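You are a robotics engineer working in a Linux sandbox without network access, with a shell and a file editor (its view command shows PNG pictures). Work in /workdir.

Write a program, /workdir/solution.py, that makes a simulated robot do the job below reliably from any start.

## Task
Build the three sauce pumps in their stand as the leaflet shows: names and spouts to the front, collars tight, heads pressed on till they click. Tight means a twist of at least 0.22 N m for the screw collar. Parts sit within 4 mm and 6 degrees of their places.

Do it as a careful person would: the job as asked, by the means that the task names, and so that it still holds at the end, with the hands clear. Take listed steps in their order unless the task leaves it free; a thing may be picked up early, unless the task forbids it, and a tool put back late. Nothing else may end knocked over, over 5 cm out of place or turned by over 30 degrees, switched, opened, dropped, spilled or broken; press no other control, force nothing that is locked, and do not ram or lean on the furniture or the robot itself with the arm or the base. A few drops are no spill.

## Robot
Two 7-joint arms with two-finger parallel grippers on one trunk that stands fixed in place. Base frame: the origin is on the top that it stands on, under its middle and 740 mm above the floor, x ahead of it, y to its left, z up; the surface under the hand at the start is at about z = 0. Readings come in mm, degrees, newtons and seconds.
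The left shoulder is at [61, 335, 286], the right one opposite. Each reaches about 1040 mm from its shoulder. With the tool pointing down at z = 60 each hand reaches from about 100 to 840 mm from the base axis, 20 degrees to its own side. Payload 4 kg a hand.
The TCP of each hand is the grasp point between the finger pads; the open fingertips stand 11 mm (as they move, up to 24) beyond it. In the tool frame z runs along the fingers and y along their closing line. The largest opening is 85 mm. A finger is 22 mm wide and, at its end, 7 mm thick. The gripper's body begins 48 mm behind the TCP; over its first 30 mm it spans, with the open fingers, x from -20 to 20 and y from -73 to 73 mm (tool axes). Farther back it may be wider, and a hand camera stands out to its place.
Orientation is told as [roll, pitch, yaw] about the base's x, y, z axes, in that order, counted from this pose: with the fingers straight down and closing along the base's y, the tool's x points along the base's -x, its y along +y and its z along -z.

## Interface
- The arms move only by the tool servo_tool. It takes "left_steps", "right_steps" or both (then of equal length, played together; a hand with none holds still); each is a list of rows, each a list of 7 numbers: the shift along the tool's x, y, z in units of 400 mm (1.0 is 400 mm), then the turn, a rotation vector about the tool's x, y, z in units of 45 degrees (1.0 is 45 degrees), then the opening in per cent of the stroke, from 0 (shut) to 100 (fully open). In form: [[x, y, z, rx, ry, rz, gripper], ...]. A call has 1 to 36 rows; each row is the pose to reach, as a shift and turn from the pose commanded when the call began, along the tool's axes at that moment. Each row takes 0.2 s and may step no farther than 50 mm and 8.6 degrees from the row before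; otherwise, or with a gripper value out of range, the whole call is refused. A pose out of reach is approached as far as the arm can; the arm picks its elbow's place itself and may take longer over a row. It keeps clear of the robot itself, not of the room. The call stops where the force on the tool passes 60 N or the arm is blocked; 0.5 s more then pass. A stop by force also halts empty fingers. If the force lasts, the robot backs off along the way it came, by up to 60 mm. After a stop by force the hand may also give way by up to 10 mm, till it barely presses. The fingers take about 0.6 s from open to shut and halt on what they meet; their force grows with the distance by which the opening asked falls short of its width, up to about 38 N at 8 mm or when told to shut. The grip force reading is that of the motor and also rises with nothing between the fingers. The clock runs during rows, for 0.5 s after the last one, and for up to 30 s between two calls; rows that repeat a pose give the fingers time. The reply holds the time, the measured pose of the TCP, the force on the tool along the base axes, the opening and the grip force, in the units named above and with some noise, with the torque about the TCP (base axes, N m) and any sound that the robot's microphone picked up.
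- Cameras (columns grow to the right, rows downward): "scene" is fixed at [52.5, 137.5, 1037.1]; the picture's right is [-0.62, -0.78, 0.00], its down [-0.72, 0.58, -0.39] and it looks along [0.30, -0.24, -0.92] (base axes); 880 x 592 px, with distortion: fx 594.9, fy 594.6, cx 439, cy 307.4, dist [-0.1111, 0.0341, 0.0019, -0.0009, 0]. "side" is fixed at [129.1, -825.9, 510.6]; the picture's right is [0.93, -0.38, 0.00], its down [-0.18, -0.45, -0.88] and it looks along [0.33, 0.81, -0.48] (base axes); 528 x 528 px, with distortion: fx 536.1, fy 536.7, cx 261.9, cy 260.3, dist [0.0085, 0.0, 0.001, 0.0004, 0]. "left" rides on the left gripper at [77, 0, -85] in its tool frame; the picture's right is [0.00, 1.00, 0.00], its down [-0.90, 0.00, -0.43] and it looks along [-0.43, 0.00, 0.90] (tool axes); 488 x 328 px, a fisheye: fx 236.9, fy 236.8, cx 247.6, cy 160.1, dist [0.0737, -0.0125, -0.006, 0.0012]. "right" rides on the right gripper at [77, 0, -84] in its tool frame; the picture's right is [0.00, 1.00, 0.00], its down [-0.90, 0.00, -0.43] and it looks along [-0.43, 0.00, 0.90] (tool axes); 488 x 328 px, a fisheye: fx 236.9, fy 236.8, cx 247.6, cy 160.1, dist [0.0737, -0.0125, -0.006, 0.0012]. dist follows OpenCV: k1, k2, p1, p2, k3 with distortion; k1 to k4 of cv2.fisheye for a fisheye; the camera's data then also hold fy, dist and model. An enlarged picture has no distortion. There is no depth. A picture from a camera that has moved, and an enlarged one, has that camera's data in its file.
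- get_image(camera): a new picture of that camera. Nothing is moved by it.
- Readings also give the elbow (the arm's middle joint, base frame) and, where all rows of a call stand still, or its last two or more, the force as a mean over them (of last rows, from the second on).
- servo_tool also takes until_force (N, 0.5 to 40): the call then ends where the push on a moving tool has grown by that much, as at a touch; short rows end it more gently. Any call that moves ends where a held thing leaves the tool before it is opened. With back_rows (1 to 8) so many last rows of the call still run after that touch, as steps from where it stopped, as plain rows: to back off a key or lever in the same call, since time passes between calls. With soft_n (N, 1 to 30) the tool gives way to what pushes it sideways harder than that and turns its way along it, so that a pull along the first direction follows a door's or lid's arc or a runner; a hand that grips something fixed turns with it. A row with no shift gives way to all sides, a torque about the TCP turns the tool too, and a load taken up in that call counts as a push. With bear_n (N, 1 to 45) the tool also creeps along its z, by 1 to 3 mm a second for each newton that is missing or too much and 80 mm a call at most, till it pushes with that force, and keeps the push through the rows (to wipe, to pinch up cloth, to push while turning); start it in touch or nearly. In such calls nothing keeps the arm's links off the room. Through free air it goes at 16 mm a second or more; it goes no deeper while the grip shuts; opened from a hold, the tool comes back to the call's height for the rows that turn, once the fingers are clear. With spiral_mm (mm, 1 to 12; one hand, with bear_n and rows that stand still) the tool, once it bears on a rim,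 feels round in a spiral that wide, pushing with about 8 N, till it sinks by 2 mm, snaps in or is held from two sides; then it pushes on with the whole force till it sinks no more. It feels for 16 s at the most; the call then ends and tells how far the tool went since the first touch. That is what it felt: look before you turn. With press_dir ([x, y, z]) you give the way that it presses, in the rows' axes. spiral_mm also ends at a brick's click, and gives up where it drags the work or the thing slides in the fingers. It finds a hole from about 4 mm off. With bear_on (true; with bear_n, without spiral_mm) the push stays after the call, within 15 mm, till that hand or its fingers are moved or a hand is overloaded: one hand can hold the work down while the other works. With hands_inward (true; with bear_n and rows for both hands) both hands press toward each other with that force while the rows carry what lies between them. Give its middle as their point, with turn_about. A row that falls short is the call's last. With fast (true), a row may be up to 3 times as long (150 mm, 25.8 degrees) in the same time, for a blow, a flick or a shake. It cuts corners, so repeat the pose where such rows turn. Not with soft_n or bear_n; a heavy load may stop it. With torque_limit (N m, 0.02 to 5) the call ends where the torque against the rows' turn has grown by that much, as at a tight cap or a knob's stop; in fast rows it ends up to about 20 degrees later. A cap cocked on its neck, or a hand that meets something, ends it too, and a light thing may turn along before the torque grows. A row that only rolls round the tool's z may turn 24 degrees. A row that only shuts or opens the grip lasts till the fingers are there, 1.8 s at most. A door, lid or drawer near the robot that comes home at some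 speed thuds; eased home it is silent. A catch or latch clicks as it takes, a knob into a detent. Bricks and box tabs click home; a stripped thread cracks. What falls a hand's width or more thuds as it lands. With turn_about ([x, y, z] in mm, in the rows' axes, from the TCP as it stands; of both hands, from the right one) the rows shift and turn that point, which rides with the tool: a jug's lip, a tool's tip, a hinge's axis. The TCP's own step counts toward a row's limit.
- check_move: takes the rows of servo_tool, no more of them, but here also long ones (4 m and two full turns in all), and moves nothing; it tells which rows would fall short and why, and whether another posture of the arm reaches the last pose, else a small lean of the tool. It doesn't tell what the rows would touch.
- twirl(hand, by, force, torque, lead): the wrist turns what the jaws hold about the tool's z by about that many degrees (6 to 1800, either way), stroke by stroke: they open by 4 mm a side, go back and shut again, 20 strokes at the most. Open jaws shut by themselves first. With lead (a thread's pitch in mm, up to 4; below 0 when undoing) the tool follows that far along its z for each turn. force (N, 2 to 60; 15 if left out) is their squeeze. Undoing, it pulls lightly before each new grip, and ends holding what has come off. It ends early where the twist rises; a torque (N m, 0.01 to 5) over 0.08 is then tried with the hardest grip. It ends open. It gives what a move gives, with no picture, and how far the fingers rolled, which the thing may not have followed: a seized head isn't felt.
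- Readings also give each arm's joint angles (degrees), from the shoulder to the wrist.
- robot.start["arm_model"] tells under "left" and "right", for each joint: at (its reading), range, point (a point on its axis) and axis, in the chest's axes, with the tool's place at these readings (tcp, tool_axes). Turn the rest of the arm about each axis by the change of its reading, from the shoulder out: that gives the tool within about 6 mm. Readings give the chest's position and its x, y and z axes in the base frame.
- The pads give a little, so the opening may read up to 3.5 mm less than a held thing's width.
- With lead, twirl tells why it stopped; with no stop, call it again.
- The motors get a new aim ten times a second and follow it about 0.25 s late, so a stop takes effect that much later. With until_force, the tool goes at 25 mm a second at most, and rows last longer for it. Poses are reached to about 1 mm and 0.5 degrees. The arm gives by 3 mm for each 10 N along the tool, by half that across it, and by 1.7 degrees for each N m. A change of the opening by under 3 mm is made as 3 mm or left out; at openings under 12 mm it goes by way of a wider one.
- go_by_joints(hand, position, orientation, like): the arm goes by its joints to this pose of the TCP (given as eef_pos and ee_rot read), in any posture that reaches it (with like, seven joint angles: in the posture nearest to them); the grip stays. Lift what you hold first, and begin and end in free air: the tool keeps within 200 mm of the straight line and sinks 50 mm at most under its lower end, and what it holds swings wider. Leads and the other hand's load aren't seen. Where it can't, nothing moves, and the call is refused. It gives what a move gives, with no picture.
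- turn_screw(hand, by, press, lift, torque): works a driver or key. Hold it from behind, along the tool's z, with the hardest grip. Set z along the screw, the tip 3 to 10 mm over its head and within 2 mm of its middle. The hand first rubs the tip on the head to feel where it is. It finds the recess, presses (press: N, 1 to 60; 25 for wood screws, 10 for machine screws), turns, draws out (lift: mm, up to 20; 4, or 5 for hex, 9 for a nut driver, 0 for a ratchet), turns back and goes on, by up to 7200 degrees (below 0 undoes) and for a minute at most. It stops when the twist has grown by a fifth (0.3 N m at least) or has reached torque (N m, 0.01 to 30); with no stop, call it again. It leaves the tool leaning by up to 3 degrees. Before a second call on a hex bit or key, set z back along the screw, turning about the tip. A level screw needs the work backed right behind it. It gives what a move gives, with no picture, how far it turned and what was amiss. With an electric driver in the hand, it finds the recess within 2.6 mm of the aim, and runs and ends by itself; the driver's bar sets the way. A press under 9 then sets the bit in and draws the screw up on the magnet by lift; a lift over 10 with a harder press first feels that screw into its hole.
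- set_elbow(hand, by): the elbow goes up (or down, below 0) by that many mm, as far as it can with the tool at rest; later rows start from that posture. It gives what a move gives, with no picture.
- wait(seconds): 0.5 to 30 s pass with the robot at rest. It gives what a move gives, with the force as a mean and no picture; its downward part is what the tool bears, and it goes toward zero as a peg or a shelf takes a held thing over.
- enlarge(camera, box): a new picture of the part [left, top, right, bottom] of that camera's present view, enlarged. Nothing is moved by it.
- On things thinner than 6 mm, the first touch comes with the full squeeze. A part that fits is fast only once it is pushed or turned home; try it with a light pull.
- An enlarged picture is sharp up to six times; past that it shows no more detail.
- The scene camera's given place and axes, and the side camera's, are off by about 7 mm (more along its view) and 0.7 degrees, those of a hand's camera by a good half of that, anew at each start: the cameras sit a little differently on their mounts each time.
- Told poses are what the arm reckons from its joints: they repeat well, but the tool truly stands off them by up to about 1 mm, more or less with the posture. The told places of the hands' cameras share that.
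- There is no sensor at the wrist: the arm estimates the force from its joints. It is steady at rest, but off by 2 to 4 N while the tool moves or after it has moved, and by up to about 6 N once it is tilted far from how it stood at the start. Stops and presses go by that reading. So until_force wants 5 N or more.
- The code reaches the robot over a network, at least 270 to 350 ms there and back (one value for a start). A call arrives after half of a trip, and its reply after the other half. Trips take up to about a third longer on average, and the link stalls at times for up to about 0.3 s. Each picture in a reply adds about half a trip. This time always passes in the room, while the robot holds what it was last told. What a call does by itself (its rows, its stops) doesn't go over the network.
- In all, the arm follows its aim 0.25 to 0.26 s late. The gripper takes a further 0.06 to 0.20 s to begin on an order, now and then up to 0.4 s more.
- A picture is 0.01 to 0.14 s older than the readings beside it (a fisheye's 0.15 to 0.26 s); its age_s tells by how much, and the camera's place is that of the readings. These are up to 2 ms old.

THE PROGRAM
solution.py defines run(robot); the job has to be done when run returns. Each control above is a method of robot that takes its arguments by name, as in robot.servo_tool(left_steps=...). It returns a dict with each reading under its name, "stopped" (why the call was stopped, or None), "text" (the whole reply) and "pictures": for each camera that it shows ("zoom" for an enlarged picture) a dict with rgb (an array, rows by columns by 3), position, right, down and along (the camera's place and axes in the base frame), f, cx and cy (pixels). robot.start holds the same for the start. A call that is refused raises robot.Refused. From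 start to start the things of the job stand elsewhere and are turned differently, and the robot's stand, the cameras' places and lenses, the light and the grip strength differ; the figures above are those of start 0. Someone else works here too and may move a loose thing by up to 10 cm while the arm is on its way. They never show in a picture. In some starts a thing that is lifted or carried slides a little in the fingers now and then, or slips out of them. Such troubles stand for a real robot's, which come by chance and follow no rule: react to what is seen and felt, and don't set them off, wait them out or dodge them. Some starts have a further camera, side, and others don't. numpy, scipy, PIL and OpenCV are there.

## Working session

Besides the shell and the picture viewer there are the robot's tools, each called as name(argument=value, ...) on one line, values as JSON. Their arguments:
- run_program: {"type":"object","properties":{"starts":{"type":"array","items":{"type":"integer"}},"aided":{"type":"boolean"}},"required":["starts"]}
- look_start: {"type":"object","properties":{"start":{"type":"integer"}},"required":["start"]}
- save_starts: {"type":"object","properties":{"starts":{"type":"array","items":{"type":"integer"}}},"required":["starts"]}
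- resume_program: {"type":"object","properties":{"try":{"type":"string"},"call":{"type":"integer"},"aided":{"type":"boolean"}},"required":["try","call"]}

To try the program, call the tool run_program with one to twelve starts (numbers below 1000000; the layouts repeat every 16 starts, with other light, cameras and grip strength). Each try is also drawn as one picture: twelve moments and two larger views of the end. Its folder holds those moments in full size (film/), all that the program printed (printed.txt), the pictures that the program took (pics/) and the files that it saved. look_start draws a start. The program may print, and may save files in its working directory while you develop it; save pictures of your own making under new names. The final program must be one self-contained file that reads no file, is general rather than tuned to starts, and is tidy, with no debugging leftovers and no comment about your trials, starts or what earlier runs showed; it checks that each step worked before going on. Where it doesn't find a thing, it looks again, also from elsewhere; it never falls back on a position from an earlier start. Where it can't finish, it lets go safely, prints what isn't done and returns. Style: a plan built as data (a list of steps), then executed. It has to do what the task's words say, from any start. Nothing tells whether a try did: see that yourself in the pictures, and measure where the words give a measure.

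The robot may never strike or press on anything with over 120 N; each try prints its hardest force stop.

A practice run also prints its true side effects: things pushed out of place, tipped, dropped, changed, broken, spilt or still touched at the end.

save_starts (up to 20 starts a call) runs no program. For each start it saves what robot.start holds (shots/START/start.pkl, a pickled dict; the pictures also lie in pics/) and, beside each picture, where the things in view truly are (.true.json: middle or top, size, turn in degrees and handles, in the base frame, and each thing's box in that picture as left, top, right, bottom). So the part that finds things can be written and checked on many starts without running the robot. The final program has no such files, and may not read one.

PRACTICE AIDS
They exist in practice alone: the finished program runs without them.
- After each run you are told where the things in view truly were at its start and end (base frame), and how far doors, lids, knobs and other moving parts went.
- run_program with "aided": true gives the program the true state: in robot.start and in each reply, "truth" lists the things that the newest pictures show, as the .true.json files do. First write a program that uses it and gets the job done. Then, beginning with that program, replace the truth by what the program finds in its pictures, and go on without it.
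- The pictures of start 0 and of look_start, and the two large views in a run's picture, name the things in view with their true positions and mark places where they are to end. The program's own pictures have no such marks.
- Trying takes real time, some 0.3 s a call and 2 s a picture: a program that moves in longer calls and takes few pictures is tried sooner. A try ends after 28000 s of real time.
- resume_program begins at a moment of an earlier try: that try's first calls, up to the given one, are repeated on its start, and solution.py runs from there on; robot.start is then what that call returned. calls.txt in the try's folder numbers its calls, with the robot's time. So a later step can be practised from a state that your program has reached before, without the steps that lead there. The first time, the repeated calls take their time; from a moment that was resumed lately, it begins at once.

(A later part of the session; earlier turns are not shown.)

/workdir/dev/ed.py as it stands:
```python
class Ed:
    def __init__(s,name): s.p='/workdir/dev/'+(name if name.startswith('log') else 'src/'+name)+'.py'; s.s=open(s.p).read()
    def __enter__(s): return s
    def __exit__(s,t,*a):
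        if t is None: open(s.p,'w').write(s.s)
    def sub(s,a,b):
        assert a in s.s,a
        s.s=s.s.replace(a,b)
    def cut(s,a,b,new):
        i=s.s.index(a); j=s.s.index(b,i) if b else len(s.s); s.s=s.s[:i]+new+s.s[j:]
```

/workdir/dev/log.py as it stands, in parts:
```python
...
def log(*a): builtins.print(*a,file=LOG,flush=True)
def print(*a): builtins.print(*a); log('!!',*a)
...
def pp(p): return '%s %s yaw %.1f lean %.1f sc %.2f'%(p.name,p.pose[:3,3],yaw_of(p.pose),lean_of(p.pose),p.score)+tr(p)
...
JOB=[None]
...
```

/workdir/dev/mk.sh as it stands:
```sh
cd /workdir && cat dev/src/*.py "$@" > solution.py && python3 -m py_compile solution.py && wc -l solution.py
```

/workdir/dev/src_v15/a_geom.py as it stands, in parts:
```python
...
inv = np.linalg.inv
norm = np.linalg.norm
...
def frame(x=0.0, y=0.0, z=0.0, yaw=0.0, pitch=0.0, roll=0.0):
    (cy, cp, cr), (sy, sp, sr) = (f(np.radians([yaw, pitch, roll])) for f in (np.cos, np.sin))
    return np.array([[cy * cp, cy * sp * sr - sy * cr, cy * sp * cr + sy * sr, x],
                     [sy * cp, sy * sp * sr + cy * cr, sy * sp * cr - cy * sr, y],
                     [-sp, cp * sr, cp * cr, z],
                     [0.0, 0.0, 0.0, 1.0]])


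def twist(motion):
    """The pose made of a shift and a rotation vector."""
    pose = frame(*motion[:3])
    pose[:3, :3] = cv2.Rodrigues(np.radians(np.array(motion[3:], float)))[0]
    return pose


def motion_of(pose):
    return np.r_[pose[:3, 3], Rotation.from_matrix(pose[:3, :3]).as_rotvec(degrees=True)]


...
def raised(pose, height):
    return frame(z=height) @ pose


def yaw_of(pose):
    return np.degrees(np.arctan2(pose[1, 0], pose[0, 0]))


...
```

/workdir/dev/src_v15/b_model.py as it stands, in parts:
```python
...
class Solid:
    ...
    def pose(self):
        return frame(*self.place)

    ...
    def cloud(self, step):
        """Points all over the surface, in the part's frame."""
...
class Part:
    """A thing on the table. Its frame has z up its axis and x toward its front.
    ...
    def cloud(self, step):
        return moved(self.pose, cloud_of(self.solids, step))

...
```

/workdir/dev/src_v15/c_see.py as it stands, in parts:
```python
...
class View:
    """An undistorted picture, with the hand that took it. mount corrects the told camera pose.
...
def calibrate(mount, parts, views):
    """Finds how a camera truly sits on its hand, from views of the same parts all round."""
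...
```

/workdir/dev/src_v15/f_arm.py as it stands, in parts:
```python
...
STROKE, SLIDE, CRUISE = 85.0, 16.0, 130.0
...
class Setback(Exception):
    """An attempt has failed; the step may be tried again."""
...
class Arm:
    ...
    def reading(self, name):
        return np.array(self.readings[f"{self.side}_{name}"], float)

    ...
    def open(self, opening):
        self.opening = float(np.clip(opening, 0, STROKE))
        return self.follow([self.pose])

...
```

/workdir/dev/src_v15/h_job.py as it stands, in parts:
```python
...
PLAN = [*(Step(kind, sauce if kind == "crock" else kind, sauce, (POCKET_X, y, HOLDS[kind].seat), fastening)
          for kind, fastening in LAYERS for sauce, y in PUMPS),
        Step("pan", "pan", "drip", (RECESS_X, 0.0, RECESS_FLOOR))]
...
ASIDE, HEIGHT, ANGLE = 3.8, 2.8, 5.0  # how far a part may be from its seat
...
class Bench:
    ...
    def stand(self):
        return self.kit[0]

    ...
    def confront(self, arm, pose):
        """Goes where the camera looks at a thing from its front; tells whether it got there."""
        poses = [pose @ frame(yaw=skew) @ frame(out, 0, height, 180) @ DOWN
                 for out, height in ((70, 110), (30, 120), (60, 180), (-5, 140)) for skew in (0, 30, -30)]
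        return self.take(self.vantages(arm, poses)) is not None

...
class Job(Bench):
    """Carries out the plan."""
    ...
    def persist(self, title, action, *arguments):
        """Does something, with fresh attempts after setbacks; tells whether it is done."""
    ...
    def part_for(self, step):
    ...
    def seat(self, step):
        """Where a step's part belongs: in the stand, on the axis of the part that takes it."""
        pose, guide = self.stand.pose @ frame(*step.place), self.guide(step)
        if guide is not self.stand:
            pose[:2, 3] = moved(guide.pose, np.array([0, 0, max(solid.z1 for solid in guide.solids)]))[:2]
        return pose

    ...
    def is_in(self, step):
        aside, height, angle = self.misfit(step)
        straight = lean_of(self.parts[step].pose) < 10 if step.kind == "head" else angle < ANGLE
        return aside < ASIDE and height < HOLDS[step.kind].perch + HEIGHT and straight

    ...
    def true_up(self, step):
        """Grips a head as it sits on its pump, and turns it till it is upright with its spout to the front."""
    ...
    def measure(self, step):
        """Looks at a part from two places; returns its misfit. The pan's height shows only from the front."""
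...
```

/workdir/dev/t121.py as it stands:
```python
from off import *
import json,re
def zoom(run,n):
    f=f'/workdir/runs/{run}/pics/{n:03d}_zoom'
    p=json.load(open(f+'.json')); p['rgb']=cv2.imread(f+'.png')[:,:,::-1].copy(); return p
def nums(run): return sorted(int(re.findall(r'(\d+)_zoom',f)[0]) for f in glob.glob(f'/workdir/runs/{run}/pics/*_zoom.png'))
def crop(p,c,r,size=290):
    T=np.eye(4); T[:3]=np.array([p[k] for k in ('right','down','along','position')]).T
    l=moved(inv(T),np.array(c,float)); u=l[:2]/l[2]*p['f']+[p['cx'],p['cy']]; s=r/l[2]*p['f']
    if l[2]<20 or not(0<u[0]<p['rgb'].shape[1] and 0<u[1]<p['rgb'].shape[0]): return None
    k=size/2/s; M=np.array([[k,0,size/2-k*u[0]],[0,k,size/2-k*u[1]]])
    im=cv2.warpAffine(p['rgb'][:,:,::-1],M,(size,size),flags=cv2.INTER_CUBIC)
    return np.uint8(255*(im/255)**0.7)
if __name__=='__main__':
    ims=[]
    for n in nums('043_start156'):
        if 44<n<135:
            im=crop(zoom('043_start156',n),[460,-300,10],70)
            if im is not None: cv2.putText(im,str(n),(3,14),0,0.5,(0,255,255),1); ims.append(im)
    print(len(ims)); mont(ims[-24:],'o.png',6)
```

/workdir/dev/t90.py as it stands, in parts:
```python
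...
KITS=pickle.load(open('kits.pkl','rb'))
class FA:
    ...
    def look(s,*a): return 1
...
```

View /workdir/dev/o.png

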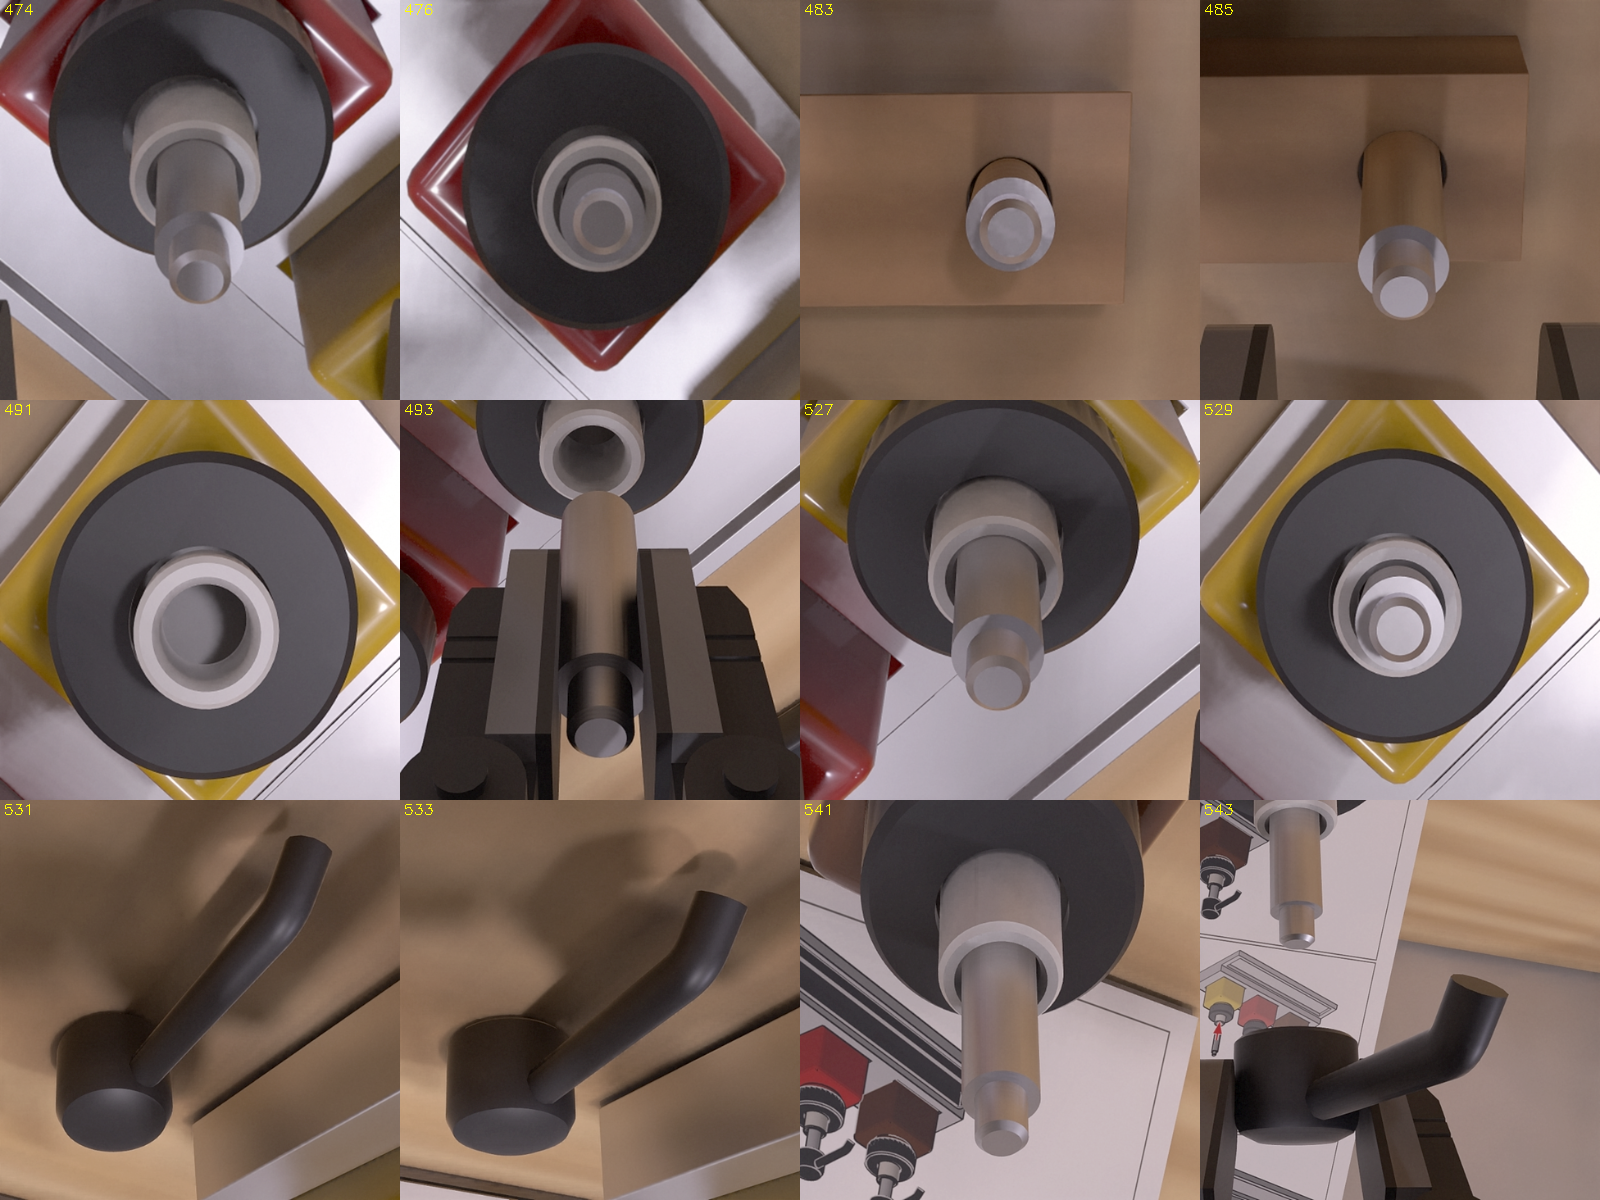

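View /workdir/runs/046_start164/film.png

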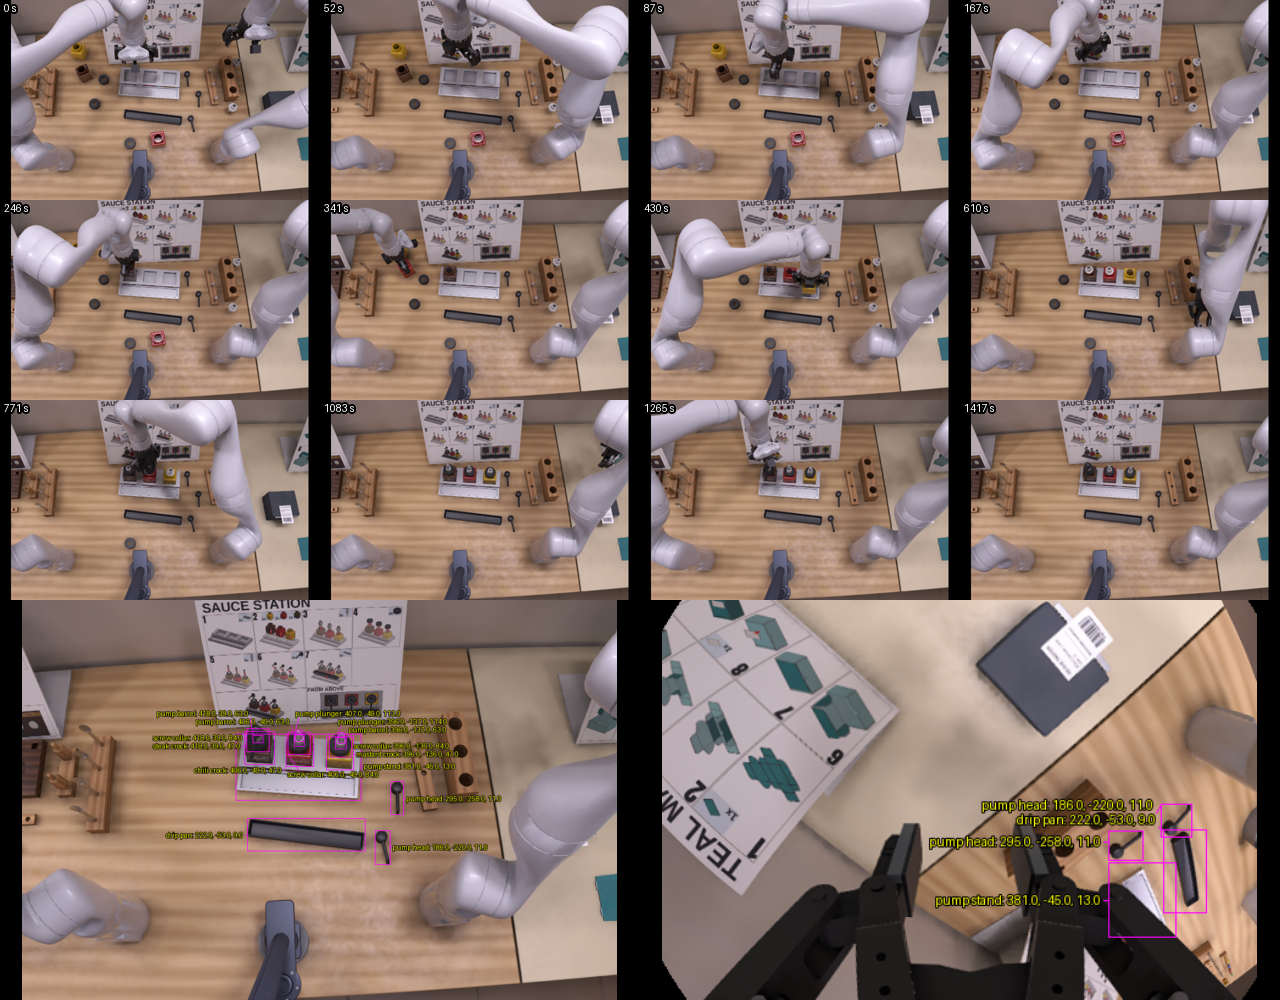

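```bash
cd /workdir; cat dev/state.py; cat dev/x7.py | head -40; awk 'NR>476 && NR<502' runs/046_start164/calls.txt | awk '{printf "%s:%s:%s ",$1,$2,substr($4,1,3)}'; echo; for r in runs/0[2-4]*/log.txt; do awk -v r=$r '/==== STEP/{s=$3" "$4} /  way /{if (s ~ /head/ && $6>20) print r, s, $0}' $r; done | head -40
```

```text
STATE=b'gASVThEAAAAAAAB9lCiMA2tpdJRdlCiMBXN0YW5klGgDjBZudW1weS5fY29yZS5tdWx0aWFycmF5lIwMX3JlY29uc3RydWN0lJOUjAVudW1weZSMB25kYXJyYXmUk5RLAIWUQwFilIeUUpQoSwFLBEsEhpRoB4wFZHR5cGWUk5SMAmY4lImIh5RSlChLA4wBPJROTk5K/////0r/////SwB0lGKJQ4BPok2d9cLvv4VLGQlwMb+/AAAAAAAAAAB13R3/skZ7QIVLGQlwMb8/TqJNnfXC778AAAAAAAAAAAZtAQqDs0FAAAAAAAAAAAAAAAAAAAAAAAAAAAAAAPA/AAAAAAAAAAAAAAAAAAAAAAAAAAAAAAAAAAAAAAAAAAAAAAAAAADwP5R0lGKHlIwHbGVhZmxldJRoGWgGaAlLAIWUaAuHlFKUKEsBSwRLBIaUaBOJQ4C/73Rg5P/vv7rNgXbmBXW/AAAAAAAAAABOu3fONgqBQLrNgXbmBXU/wO90YOT/778AAAAAAAAAAJh/5YSALAbAAAAAAAAAAAAAAAAAAAAAAAAAAAAAAPA/AAAAAAAAAAAAAAAAAAAAAAAAAAAAAAAAAAAAAAAAAAAAAAAAAADwP5R0lGKHlIwFY3JvY2uUjAVzdGVha5RoBmgJSwCFlGgLh5RSlChLAUsESwSGlGgTiUOAT6JNnfXC77+FSxkJcDG/vwAAAAAAAAAARHIkBe2TfUCFSxkJcDG/P06iTZ31wu+/AAAAAAAAAACV3IMgsuJdQAAAAAAAAAAAAAAAAAAAAAAAAAAAAADwPwAAAAAAACBAAAAAAAAAAAAAAAAAAAAAAAAAAAAAAAAAAAAAAAAA8D+UdJRih5SMBmNvbGxhcpRoKmgGaAlLAIWUaAuHlFKUKEsBSwRLBIaUaBOJQ4BPok2d9cLvv4VLGQlwMb+/AAAAAAAAAABEciQF7ZN9QIVLGQlwMb8/TqJNnfXC778AAAAAAAAAAJXcgyCy4l1AAAAAAAAAAAAAAAAAAAAAAAAAAAAAAPA/AAAAAADgUkAAAAAAAAAAAAAAAAAAAAAAAAAAAAAAAAAAAAAAAADwP5R0lGKHlGghjAVjaGlsaZRoBmgJSwCFlGgLh5RSlChLAUsESwSGlGgTiUOAT6JNnfXC77+FSxkJcDG/vwAAAAAAAAAAJWfyHF3ofECFSxkJcDG/P06iTZ31wu+/AAAAAAAAAAD++byIUhlAQAAAAAAAAAAAAAAAAAAAAAAAAAAAAADwPwAAAAAAACBAAAAAAAAAAAAAAAAAAAAAAAAAAAAAAAAAAAAAAAAA8D+UdJRih5RoKmgqaAZoCUsAhZRoC4eUUpQoSwFLBEsEhpRoE4lDgE+iTZ31wu+/hUsZCXAxv78AAAAAAAAAACVn8hxd6HxAhUsZCXAxvz9Ook2d9cLvvwAAAAAAAAAA/vm8iFIZQEAAAAAAAAAAAAAAAAAAAAAAAAAAAAAA8D8AAAAAAOBSQAAAAAAAAAAAAAAAAAAAAAAAAAAAAAAAAAAAAAAAAPA/lHSUYoeUaCGMB211c3RhcmSUaAZoCUsAhZRoC4eUUpQoSwFLBEsEhpRoE4lDgE+iTZ31wu+/hUsZCXAxv78AAAAAAAAAAAZcwDTNPHxAhUsZCXAxvz9Ook2d9cLvvwAAAAAAAAAALMWNL7+SS8AAAAAAAAAAAAAAAAAAAAAAAAAAAAAA8D8AAAAAAAAgQAAAAAAAAAAAAAAAAAAAAAAAAAAAAAAAAAAAAAAAAPA/lHSUYoeUaCpoKmgGaAlLAIWUaAuHlFKUKEsBSwRLBIaUaBOJQ4BPok2d9cLvv4VLGQlwMb+/AAAAAAAAAAAGXMA0zTx8QIVLGQlwMb8/TqJNnfXC778AAAAAAAAAACzFjS+/kkvAAAAAAAAAAAAAAAAAAAAAAAAAAAAAAPA/AAAAAADgUkAAAAAAAAAAAAAAAAAAAAAAAAAAAAAAAAAAAAAAAADwP5R0lGKHlIwEaGVhZJRoUGgGaAlLAIWUaAuHlFKUKEsBSwRLBIaUaBOJQ4BPok2d9cLvv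4VLGQlwMb+/AAAAAAAAAABEciQF7ZN9QIVLGQlwMb8/TqJNnfXC778AAAAAAAAAAJXcgyCy4l1AAAAAAAAAAAAAAAAAAAAAAAAAAAAAAPA/AAAAAABAYEAAAAAAAAAAAAAAAAAAAAAAAAAAAAAAAAAAAAAAAADwP5R0lGKHlIwGYmFycmVslGhYaAZoCUsAhZRoC4eUUpQoSwFLBEsEhpRoE4lDgE+iTZ31wu+/hUsZCXAxv78AAAAAAAAAAERyJAXtk31AhUsZCXAxvz9Ook2d9cLvvwAAAAAAAAAAldyDILLiXUAAAAAAAAAAAAAAAAAAAAAAAAAAAAAA8D8AAAAAAAAyQAAAAAAAAAAAAAAAAAAAAAAAAAAAAAAAAAAAAAAAAPA/lHSUYoeUjAdwbHVuZ2VylGhgaAZoCUsAhZRoC4eUUpQoSwFLBEsEhpRoE4lDgE+iTZ31wu+/hUsZCXAxv78AAAAAAAAAAERyJAXtk31AhUsZCXAxvz9Ook2d9cLvvwAAAAAAAAAAldyDILLiXUAAAAAAAAAAAAAAAAAAAAAAAAAAAAAA8D8AAAAAAABWQAAAAAAAAAAAAAAAAAAAAAAAAAAAAAAAAAAAAAAAAPA/lHSUYoeUaFhoWGgGaAlLAIWUaAuHlFKUKEsBSwRLBIaUaBOJQ4BPok2d9cLvv4VLGQlwMb+/AAAAAAAAAAAlZ/IcXeh8QIVLGQlwMb8/TqJNnfXC778AAAAAAAAAAP75vIhSGUBAAAAAAAAAAAAAAAAAAAAAAAAAAAAAAPA/AAAAAAAAMkAAAAAAAAAAAAAAAAAAAAAAAAAAAAAAAAAAAAAAAADwP5R0lGKHlGhgaGBoBmgJSwCFlGgLh5RSlChLAUsESwSGlGgTiUOAT6JNnfXC77+FSxkJcDG/vwAAAAAAAAAAJWfyHF3ofECFSxkJcDG/P06iTZ31wu+/AAAAAAAAAAD++byIUhlAQAAAAAAAAAAAAAAAAAAAAAAAAAAAAADwPwAAAAAAAFZAAAAAAAAAAAAAAAAAAAAAAAAAAAAAAAAAAAAAAAAA8D+UdJRih5RoWGhYaAZoCUsAhZRoC4eUUpQoSwFLBEsEhpRoE4lDgE+iTZ31wu+/hUsZCXAxv78AAAAAAAAAAAZcwDTNPHxAhUsZCXAxvz9Ook2d9cLvvwAAAAAAAAAALMWNL7+SS8AAAAAAAAAAAAAAAAAAAAAAAAAAAAAA8D8AAAAAAAAyQAAAAAAAAAAAAAAAAAAAAAAAAAAAAAAAAAAAAAAAAPA/lHSUYoeUaGBoYGgGaAlLAIWUaAuHlFKUKEsBSwRLBIaUaBOJQ4BPok2d9cLvv4VLGQlwMb+/AAAAAAAAAAAGXMA0zTx8QIVLGQlwMb8/TqJNnfXC778AAAAAAAAAACzFjS+/kkvAAAAAAAAAAAAAAAAAAAAAAAAAAAAAAPA/AAAAAAAAVkAAAAAAAAAAAAAAAAAAAAAAAAAAAAAAAAAAAAAAAADwP5R0lGKHlGhQaFBoBmgJSwCFlGgLh5RSlChLAUsESwSGlGgTiUOABl3dIJH377/tju1M0TmnPwAAAAAAAACAMzMzMzOjb0Dtju1M0TmnvwZd3SCR9++/AAAAAAAAAABmZmZmZoZjwAAAAAAAAACAAAAAAAAAAAAAAAAAAADwPwAAAAAAAAAAAAAAAAAAAAAAAAAAAAAAAAAAAAAAAAAAAAAAAAAA8D+UdJRih5SMA3BhbpRoi2gGaAlLAIWUaAuHlFKUKEsBSwRLBIaUaBOJQ4BtBjNT5uq4v9KSSDAa2e+/AAAAAAAAAADucYjkBWZpQNOSSDAa2e8/bQYzU+bquL8AAAAAAAAAALNZ2e04YlbAAAAAAAAAAAAAAAAAAAAAAAAAAAAAAPA/AAAAAAAAAAAAAAAAAAAAAAAAAAAAAAAAAAAAAAAAAAAAAAAAAADwP5R0lGKHlIwMcGx1bmdlciByYWNrlGiTaAZoCUsAhZRoC4eUUpQoSwFLBEsEhpRoE4lDgAdcFDMmppE8AAAAAAAA8L8AAAAAAAAAAAAAAAAAwHlAAAAAAAAA8D8HXBQzJqaRPAAAAAAAAAAAAAAAAADAcMAAAAAAAAAAgAAAAAAAAAAAAAAAAAAA8D8AAAAAAAAAAAAAAAAAAAAAAAAAAAAAAAAAAAAAAAAAAAAAAAAAAPA/lHSUYoeUjAtiYXJyZWwgcmFja5Rom2gGaAlLAIWUaAuHlFKUKEsBSwRLBIaUaBOJQ4AwLbAvYLeVv0mpSVko/u+/AAAAAAAAAAAv1ipIxSB6QEmpSVko/u8/MS2wL2C3lb8AAAAAAAAAAGPIx8mW33XAAAAAAAAAAAAAAAAAAAAAAAAAAAAAAPA/AAAAAAAAAAAAAAAAAAAAA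AAAAAAAAAAAAAAAAAAAAAAAAAAAAADwP5R0lGKHlGhQaFBoBmgJSwCFlGgLh5RSlChLAUsESwSGlGgTiUOAAAAAAAAA8D8AAAAAAAAAAAAAAAAAAAAAAAAAAADAd0AAAAAAAAAAAAAAAAAAAPA/AAAAAAAAAAAAAAAAAAAAAAAAAAAAAACAAAAAAAAAAAAAAAAAAADwPwAAAAAAwGJAAAAAAAAAAAAAAAAAAAAAAAAAAAAAAAAAAAAAAAAA8D+UdJRih5RljAVmaXJzdJRdlChoA2gDaA2HlGgZaBloHIeUaCFoImglh5RoKmgqaC2HlGghaDJoNYeUaCpoKmg8h5RoIWhBaESHlGgqaCpoS4eUaFBoUGhTh5RoWGhYaFuHlGhgaGBoY4eUaFhoWGhqh5RoYGhgaHGHlGhYaFhoeIeUaGBoYGh/h5RoUGhQaIaHlGiLaItojoeUaJNok2iWh5Rom2ibaJ6HlGhQaFBopYeUaCGMAXiUaAZoCUsAhZRoC4eUUpQoSwFLBEsEhpRoE4lDgAAAAAAAAPA/AAAAAAAAAAAAAAAAAAAAAAAAAAAAwGxAAAAAAAAAAAAAAAAAAADwPwAAAAAAAAAAAAAAAACgdEAAAAAAAAAAgAAAAAAAAAAAAAAAAAAA8D8AAAAAAAAAAAAAAAAAAAAAAAAAAAAAAAAAAAAAAAAAAAAAAAAAAPA/lHSUYoeUaCFowGgGaAlLAIWUaAuHlFKUKEsBSwRLBIaUaBOJQ4AAAAAAAADwPwAAAAAAAAAAAAAAAAAAAAAAAAAAAGB9QAAAAAAAAAAAAAAAAAAA8D8AAAAAAAAAAAAAAAAAoHRAAAAAAAAAAIAAAAAAAAAAAAAAAAAAAPA/AAAAAAAAAAAAAAAAAAAAAAAAAAAAAAAAAAAAAAAAAAAAAAAAAADwP5R0lGKHlGWMBm1vdW50c5R9lCiMBGxlZnSUaAZoCUsAhZRoC4eUUpQoSwFLBEsEhpRoE4lDgAAAAAAAAPA/AAAAAAAAAAAAAAAAAAAAAAAAAAAAAAAAAAAAAAAAAAAAAAAAAADwPwAAAAAAAAAAAAAAAAAAAAAAAAAAAAAAAAAAAAAAAAAAAAAAAAAA8D8AAAAAAAAAAAAAAAAAAAAAAAAAAAAAAAAAAAAAAAAAAAAAAAAAAPA/lHSUYowFcmlnaHSUaAZoCUsAhZRoC4eUUpQoSwFLBEsEhpRoE4lDgFVSmrn+/+8/tVFRd86cUT8wxtT2AxkwP5V2+cdtHwDAlQP2eH2WUb81PTFm2P/vP4jaFf/XyHi/5X18nWst27+5Dic5EYYwv8ofVTqQyHg/BpVVi9n/7z/H56lFon4QwAAAAAAAAAAAAAAAAAAAAAAAAAAAAAAAAAAAAAAAAPA/lHSUYnWMBXRpdGxllIwKY2hpbGkgaGVhZJSMBGRyb3CUXZQoTXwBSwBLlmV1Lg=='
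import base64
def resumed(robot):
    st=pickle.loads(base64.b64decode(STATE))
    robot.start['pictures']={s:robot.get_image(camera=s)['pictures'][s] for s in ('left','right')}
    job=Job(robot); JOB[0]=job
    job.kit=[Part(k,T,0.5,n) for k,n,T in st['kit']]
    job.worktop=np.vstack([Part(k,T).cloud(100) for k,n,T in st['first']])
    for a in job.arms: a.mount[:]=st['mounts'][a.side]; a.opening=min(a.width,STROKE)
    k=[str(s) for s in PLAN].index(st['title'])
    for s in PLAN[:k]:
        seat=job.stand.pose@frame(*s.place)
        job.parts[s]=min((p for p in job.kit if p.name==s.name),key=lambda p:norm((p.pose-seat)[:3,3])); job.fast.add(s); job.named.add(job.parts[s])
    job.parts[PLAN[k]]=p=min((p for p in job.kit if p.name==PLAN[k].name),key=lambda p:norm(p.pose[:3,3]-st['drop'])); p.score=0
    job.parts[PLAN[k]].tone=np.array([-0.56,-0.11,0.19])
    arm=job.arms[0]; close=job.orbit(arm,job.stand.pose[:2,3]-[20,0])
    calibrate(arm.mount,[replace(p) for p in job.kit if p.kind in ('stand','crock')][:3],close); log('left mount',motion_of(arm.mount))
    return job,PLAN[k:]
def _run(robot):
    job,todo=resumed(robot)
    job.survey=job.make_room=lambda:None
    globals()['Job']=lambda robot:job; globals()['PLAN']=todo
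    _first(robot)
RNG=np.random.default_rng()
def cycle(job,part,n):
    S=job.stand.pose
    def goals(part):
        out=[]
        for _ in range(12):
            spot=S@frame(RNG.uniform(15,70),RNG.uniform(-120,120),RNG.uniform(90,135))
            out+=[spot@frame(yaw=y) for y in (range(0,360,45) if part.kind in ROUND else (RNG.uniform(-100,100),))]
            if job.ways(part,out): break
        return out
    if part.score==0: job.seek(part)
    way=job.passable(part,job.ways(part,goals(part)))
    if not way: raise Setback('no test way')
    job.pick(part,way); arm=way.arm; job.go(arm,way.goal@arm.grasp)
    step=frame(*(S[:3,:3]@[RNG.uniform(-12,0),RNG.uniform(-20,20),0]))@arm.pose
    arm.load=None; arm.opening=arm.width+4; arm.follow([arm.pose,step]); arm.shift([0,0,30])
    part.pose=way.goal; part.score=0
    print('TEST DROP',n,part.kind,'at',(inv(S)@part.pose)[:3,3].round())
def rescue(job,part):
    job.let_go()
    if part.score==0: job.seek(part)
    L=inv(job.stand.pose)@part.pose; log('  lies at',moved(inv(job.stand.pose),part.cloud(3).mean(0)),'x',L[:3,0].round(2),'z',L[:3,2].round(2))
    if job.room(part).gap(part.cloud(8)*[1,1,0]+[0,0,2])>=14 and abs(part.cloud(3)[:,2].min())<4: return log('  open table')
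    job.carry(part,job.handy_way(part,job.upright_places))
    job.refit(part,job.close_views(part))
def _run(robot):
    job=Job(robot); job.persist('kit',job.survey)
    for s in PLAN[:3]: job.persist(s,job.attempt,s)
    globals()['ATTEMPTS']=3
    parts={k:[p for p in job.kit if p.kind==k] for k in ('head','plunger','collar','barrel')}
    for n,k in enumerate(('plunger','head','collar','head','plunger','barrel','head','plunger')):
        if not parts[k]: continue
        part=parts[k].pop()
        if job.persist('drop %d'%n,cycle,job,part,n):
            print('  RESCUE',n,k,job.persist('rescue %d'%n,rescue,job,part))
    job.persist('end',job.withdraw)
477:1157.1:ser 478:1158.2:ser 479:1159.6:ser 480:1160.0:enl 481:1161.9:ser 482:1162.3:enl 483:1169.9:ser 484:1170.3:enl 485:1172.0:ser 486:1172.4:enl 487:1175.4:ser 488:1176.5:ser 489:1177.5:ser 490:1178.6:ser 491:1180.7:ser 492:1182.2:ser 493:1187.7:ser 494:1188.1:enl 495:1190.7:ser 496:1191.1:enl 497:1193.5:ser 498:1194.6:ser 499:1196.7:ser 500:1197.8:ser 501:1198.9:ser 
runs/020_start92/log.txt steak head   way right cost 40 lean 24 turn -30
runs/020_start93/log.txt mustard head   way right cost 28 lean 24 turn -15
runs/021_start73/log.txt chili head   way right cost 39 lean 24 turn -150
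runs/021_start91/log.txt steak head   way left cost 52 lean 45 turn -165
runs/021_start91/log.txt steak head   way left cost 56 lean 24 turn 165
runs/021_start91/log.txt chili head   way right cost 39 lean 24 turn 150
runs/021_start91/log.txt chili head   way left cost 42 lean 24 turn 150
runs/021_start91/log.txt chili head   way left cost 48 lean 36 turn 15
runs/022_start100/log.txt steak head   way left cost 51 lean 45 turn -150
runs/022_start105/log.txt steak head   way right cost 42 lean 24 turn 30
runs/025_start108/log.txt steak head   way right cost 40 lean 24 turn -30
runs/025_start108/log.txt chili head   way left cost 33 lean 24 turn -15
runs/025_start109/log.txt mustard head   way right cost 28 lean 24 turn -15
runs/025_start113/log.txt steak head   way right cost 41 lean 45 turn -150
runs/025_start113/log.txt steak head   way right cost 32 lean 24 turn -150
runs/025_start113/log.txt mustard head   way right cost 57 lean 36 turn -150
runs/025_start115/log.txt steak head   way right cost 63 lean 36 turn -30
runs/028_start73/log.txt steak head   way right cost 43 lean 36 turn -150
```

```bash
cd /workdir; for r in runs/02[0-9]*/log.txt; do awk -v r=$r '/==== STEP/{if(k ~ /head|plunger/) print k, (p?"push":"nopush"), "lean", l; k=$4; p=0} /  way /{l=$6} /push\/press/{p=1}' $r; done | sort | uniq -c; awk '/==== STEP steak head/{f=1} /==== STEP chili head/{f=0} f' runs/022_start100/log.txt | grep -v picture | cut -c1-170 | tail -32
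```

```text
      2 head nopush lean 
     38 head nopush lean 0
     15 head nopush lean 12
      7 head nopush lean 24
      4 head nopush lean 36
      1 head nopush lean 45
      9 head push lean 0
      1 head push lean 12
      1 head push lean 24
      1 plunger nopush lean 0
      3 plunger nopush lean 57
     80 plunger push lean 0
      1 plunger push lean 12
      1 plunger push lean 45
   #517 l set_in/press servo 2  t 1199 [397.9  31.5 164. ] [  0.5 -45.1  22.6] F [ 0.8 -0.1  2.1] w 25.6 q [ 71  33   0 112  58  56  44] 
  -> (np.float64(5.30000000000004), False)
   #518 l set_in/press servo 1  t 1200 [397.7  31.4 163.9] [  0.3 -45.3  22.8] F [1.5 0.4 5.5] w 25.6 q [ 71  33   1 112  58  56  44] 
   #519 l set_in/press servo 1  t 1201 [397.7  31.5 163.8] [  0.1 -45.4  22.9] F [-0.1 -0.1  9.6] w 25.6 q [ 71  33   1 112  58  56  44] 
   #520 l set_in/press servo 1  t 1202 [397.6  31.4 163.6] [ -0.1 -45.8  23.1] F [ 0.4  0.2 14.7] w 25.6 q [ 71  33   1 112  58  56  43] 
   #521 l set_in/press servo 1  t 1203 [397.5  31.5 163.5] [ -0.4 -46.   23.2] F [ 0.5 -0.7 18.7] w 25.6 q [ 71  33   1 113  59  56  42] 
   #522 l set_in/press servo 1  t 1204 [397.4  31.5 163.2] [ -0.5 -46.3  23.4] F [-0.3 -0.3 24.4] w 25.6 q [ 72  33   1 113  59  56  42] 
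   #523 l set_in/press servo 1  t 1205 [397.5  31.4 161.1] [ -0.6 -46.3  23.5] F [ 1.8 -0.2 25.1] w 26.0 q [ 72  34   1 113  59  56  41] 
   #524 l set_in/press servo 1  t 1206 [398.1  31.7 157.8] [ -0.6 -46.1  23.4] F [ 2.1 -0.6 25.2] w 26.0 q [ 72  34   1 113  60  56  41] 
         ['heard: snap']
   #525 l set_in/press servo 1  t 1207 [397.7  31.3 157.7] [ -0.6 -46.4  23.5] F [ 1.9  0.6 30.9] w 26.0 q [ 72  34   1 113  60  56  41] 
   #526 l set_in/press servo 1  t 1208 [398.   31.5 157.6] [ -0.7 -46.5  23.6] F [ 0.9  0.2 35.1] w 26.0 q [ 72  34   1 113  60  56  40] 
   #527 l set_in/press servo 3  t 1210 [398.4  31.4 158.2] [  0.4 -45.   22.6] F [0.7 0.3 3.1] w 26.0 q [ 70  33   0 112  58  56  43] 
  -> (np.float64(-0.39999999999997726), True)
   #528 l set_in servo 1  t 1211 [397.9  31.1 156.9] [  0.4 -45.   22.6] F [ 0.3 -0.2  0.2] w 35.2 q [ 71  34   0 112  58  56  43] 
   #529 l check servo 8  t 1214 [414.1  38.9 191.2] [-0.1  0.  22.6] F [ 0.7  0.  -0.2] w 35.2 q [ 27  28 -19  94  10  60 109] 
   #531 l check/peek servo 3  t 1216 [468.8  62.9 210.8] [-0.1  0.  22.7] F [ 0.5 -0.7  0.3] w 35.2 q [ 22  30 -17  86   9  65 116] 
  refit check 2 True head [416.6  39.9 130.7] yaw 179.7 lean 3.5 sc 0.54
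  setback it sits 3 mm aside, 1 mm high and 8 degrees off
!! steak head: it sits 3 mm aside, 1 mm high and 8 degrees off
   #533 l  servo 4  t 1220 [413.8  38.9 187.3] [ 0.  -0.1 -0.1] F [-0.2  0.3  0.8] w 38.4 q [ 24  29 -24  94  13  60 129] 
   #534 l align servo 5 {'until_force': 8} t 1222 [413.7  39.4 165.1] [ 0.  -0.2 -0.6] F [-0.8 -0.9 -0.4] w 38.4 q [ 24  31 -24  96  14  56 128] 
   #535 l align servo 1 {'until_force': 8} t 1223 [414.1  38.5 163.5] [ 0.   0.3 -0.1] F [-0.2  0.2 -0.5] w 38.4 q [ 24  31 -24  96  14  56 128] 
   #536 l align servo 1 {'until_force': 8} t 1224 [413.9  38.9 161.1] [ 0.  -0.2 -0.7] F [ 0.4 -0.2 -0.5] w 38.4 q [ 24  31 -23  96  15  55 128] 
   #537 l  servo 1  t 1225 [414.1  38.8 161.1] [ 0.  -0.2 -0.7] F [ 0.4 -0.2 -0.3] w 26.0 q [ 24  31 -23  96  15  55 128] 
   #538 l  servo 1  t 1226 [414.6  38.7 160.9] [-0.1 -0.1 -7.1] F [1.2 0.2 6.7] w 26.0 q [ 22  32 -25  96  16  56 134] 
   #539 l  servo 1  t 1228 [414.5  39.1 160.9] [-0.2 -0.2 -7.3] F [ 2.  -0.4 -0.2] w 35.2 q [ 22  32 -25  96  16  55 134] 
   #540 l check servo 6  t 1230 [413.5  39.2 186.7] [ 0.5  0.2 23.1] F [ 0.3 -1.1  0. ] w 35.2 q [ 27  29 -19  94  10  60 108] 
   #541 l check servo 1  t 1231 [413.3  38.5 191.5] [-0.1 -0.2 22.5] F [ 0.1 -1.3 -0.6] w 35.2 q [ 26  28 -19  94  10  60 109] 
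   #543 l check/peek servo 3  t 1233 [469.4  62.7 210.4] [ 0.   0.4 22.9] F [ 1.5 -0.6  0.4] w 35.2 q [ 21  31 -19  85  10  66 116] 
  refit check 2 True head [414.1  40.  130.7] yaw 173.4 lean 3.5 sc 0.54
  misfit [1.  0.7 3.5]
```

```bash
cd /workdir/dev; cat > e122.py <<'E'
from ed import Ed
with Ed('h_job') as e:
    e.sub('''        if left > 2:
            raise Setback(f"it stays''','''        if left > 2:
            self.settle(step)
            raise Setback(f"it stays''')
    e.sub('''    def check(self, step):
        aside, height, angle = self.measure(step)
        for _ in range(2):
            if step.kind == "head" and self.is_in(step) and height < HEIGHT and angle > 3:
                self.true_up(step)
                aside, height, angle = self.measure(step)
''','''    def settle(self, step):
        """Measures a part, and trues up a head that sits askew on its pump; returns the misfit that is left."""
        misfit = self.measure(step)
        for _ in range(2):
            if step.kind == "head" and self.is_in(step) and misfit[2] > 3:
                self.true_up(step)
                misfit = self.measure(step)
        return misfit

    def check(self, step):
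        aside, height, angle = self.settle(step)
''')
E
python3 e122.py; cat > t125.py <<'E'
from t121 import *
from t90 import KITS
R='046_start164'
CAM=np.eye(4); CAM[:3]=np.array([[0,1,0],[-0.9026,0,-0.4305],[-0.4305,0,0.9026],[77,0,-84.5]]).T
def view(n,mount,width=85):
    p=zoom(R,n); T=np.eye(4); T[:3]=np.array([p[k] for k in ('right','down','along','position')]).T
    return View(p,mount,T@inv(CAM),width)
N=nums(R); kit=[Part(k,T.copy(),0.5,n) for k,n,T in KITS[4]]; stand=kit[0]
M={}
for side,ns in (('right',N[18:30]),('left',N[30:38])):
    m=np.eye(4); print(ns,[round(zoom(R,n)['f']) for n in ns])
    marks=sorted((replace(p) for p in kit if p.kind not in('leaflet','plunger')),key=lambda p:norm(p.pose[:2,3]-stand.pose[:2,3]))
    calibrate(m,marks[:3],[view(n,m) for n in ns]); M[side]=motion_of(m).round(3).tolist(); print(M[side],[pp(p) for p in marks[:3]])
open('x10s.py','w').write('MOUNTS=%r\nKIT=%r\n'%(M,[(k,n,T[:3,3].round(2).tolist()+[round(float(yaw_of(T)),2)]) for k,n,T in KITS[4]]))
E
python3 t125.py; cat > x10.py <<'E'
def resumed(robot):
    robot.start['pictures']={s:robot.get_image(camera=s)['pictures'][s] for s in ('left','right')}
    job=Job(robot); JOB[0]=job
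    job.kit=[Part(k,frame(*v),0.5,n) for k,n,v in KIT]; job.worktop=np.vstack([p.cloud(100) for p in job.kit])
    job.stand.pose[0,3]+=1
    for a in job.arms: a.mount[:]=twist(MOUNTS[a.side]); a.opening=min(a.width,STROKE); log(a.side,a.reading('eef_pos'),a.reading('ee_rot'),a.width)
    for s in PLAN[:13]: job.part_for(s).pose=job.seat(s)
    return job
def _run(robot):
    job=resumed(robot); s=PLAN[12]; job.parts[s].pose[2,3]+=3
    try: print('before',job.measure(s),pp(job.parts[s]))
    except Setback as e: print(e)
    arm=job.arms[0]
    for yaw in (0,90):
        if job.confront(arm,raised(job.seat(s),-30)@frame(yaw=yaw)): arm.look(job.parts[s].cloud(100))
    job.parts[s].pose=job.seat(s); job.parts[s].score=0.5
    globals()['ATTEMPTS']=4
    print('RESULT',job.persist(s,job.attempt,s))
    job.persist('end',job.withdraw)
E
cd ..; sh dev/mk.sh dev/log.py dev/x10s.py dev/x10.py
```

```text
[44, 45, 47, 48, 51, 52, 56, 57, 61, 62, 66, 67] [327, 919, 412, 1061, 274, 779, 372, 1026, 454, 1132, 383, 1042]
[-1.762, 2.353, -4.817, -0.291, 0.157, 0.093] ['stand xyz [380.18 -44.93   0.  ] yaw 172.8 lean 0.0 score 0.50', 'pan xyz [221.68 -52.81   0.  ] yaw 169.9 lean 0.0 score 0.50', 'head xyz [ 418.19 -218.16    0.  ] yaw 179.4 lean 0.0 score 0.50']
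[74, 75, 77, 78, 81, 82, 84, 85] [325, 911, 412, 1072, 270, 772, 372, 1015]
[-1.852, -0.3, 0.555, -0.152, 0.135, 0.438] ['stand xyz [380.41 -45.52   0.  ] yaw 172.7 lean 0.0 score 0.50', 'pan xyz [221.84 -53.29   0.  ] yaw 169.8 lean 0.0 score 0.50', 'head xyz [ 418.1  -218.68    0.  ] yaw 179.4 lean 0.0 score 0.50']
2088 solution.py
```

resume_program(try="046_start164", call=508, aided=true)

```text
start 164: the program ran to its end; ended at 1827 s after 192 calls; force stops 0; side effects: none; picture: runs/047_start164/film.png
truly, at the start (base frame, mm): pump stand middle [380.0, -45.0, 13.0], turned -97.0 degrees; steak crock middle [437.0, 248.0, 39.0], turned 113.0 degrees; pump barrel middle [148.0, -401.0, 45.0], turned 137.0 degrees; pump plunger middle [285.0, -328.0, 30.0], turned -86.0 degrees; chili crock middle [122.0, -71.0, 39.0], turned -173.0 degrees; pump barrel middle [438.0, -429.0, 47.0], turned 10.0 degrees; pump plunger middle [350.0, -323.0, 30.0], turned -86.0 degrees; mustard crock middle [552.0, 278.0, 39.0], turned 170.0 degrees; pump barrel middle [233.0, -387.0, 45.0], turned 71.0 degrees; pump plunger middle [416.0, -318.0, 30.0], turned -86.0 degrees; drip pan middle [222.0, -53.0, 9.0], turned -100.0 degrees; screw collar middle [411.0, 163.0, 9.0], turned -107.0 degrees; pump head middle [186.0, -220.0, 11.0], turned -81.0 degrees; screw collar middle [115.0, 47.0, 9.0], turned -165.0 degrees; pump head middle [295.0, -258.0, 11.0], turned -94.0 degrees; screw collar middle [297.0, 202.0, 9.0], turned -122.0 degrees
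truly, at the end (base frame, mm): pump stand middle [380.0, -45.0, 13.0], turned -97.0 degrees; steak crock middle [417.0, 40.0, 47.0], turned -97.0 degrees; pump barrel middle [396.0, -137.0, 63.0], turned 70.0 degrees; pump plunger middle [396.0, -137.0, 114.0], turned -52.0 degrees; chili crock middle [406.0, -49.0, 47.0], turned -96.0 degrees; pump barrel middle [406.0, -49.0, 63.0], turned -40.0 degrees; pump plunger middle [406.0, -49.0, 113.0], turned 38.0 degrees; mustard crock middle [395.0, -136.0, 47.0], turned -96.0 degrees; pump barrel middle [417.0, 39.0, 63.0], turned 63.0 degrees; pump plunger middle [416.0, 39.0, 114.0], turned 54.0 degrees; drip pan middle [222.0, -53.0, 9.0], turned -100.0 degrees; screw collar middle [417.0, 40.0, 84.0], turned -154.0 degrees; pump head middle [186.0, -220.0, 11.0], turned -81.0 degrees; screw collar middle [395.0, -136.0, 84.0], turned 74.0 degrees; pump head middle [295.0, -258.0, 11.0], turned -94.0 degrees; screw collar middle [406.0, -49.0, 84.0], turned 146.0 degrees
it is not seen in its place
steak head: it is not seen in its place
steak head: it is nowhere to be seen
steak head: it is nowhere to be seen
steak head: it is nowhere to be seen
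RESULT False
```

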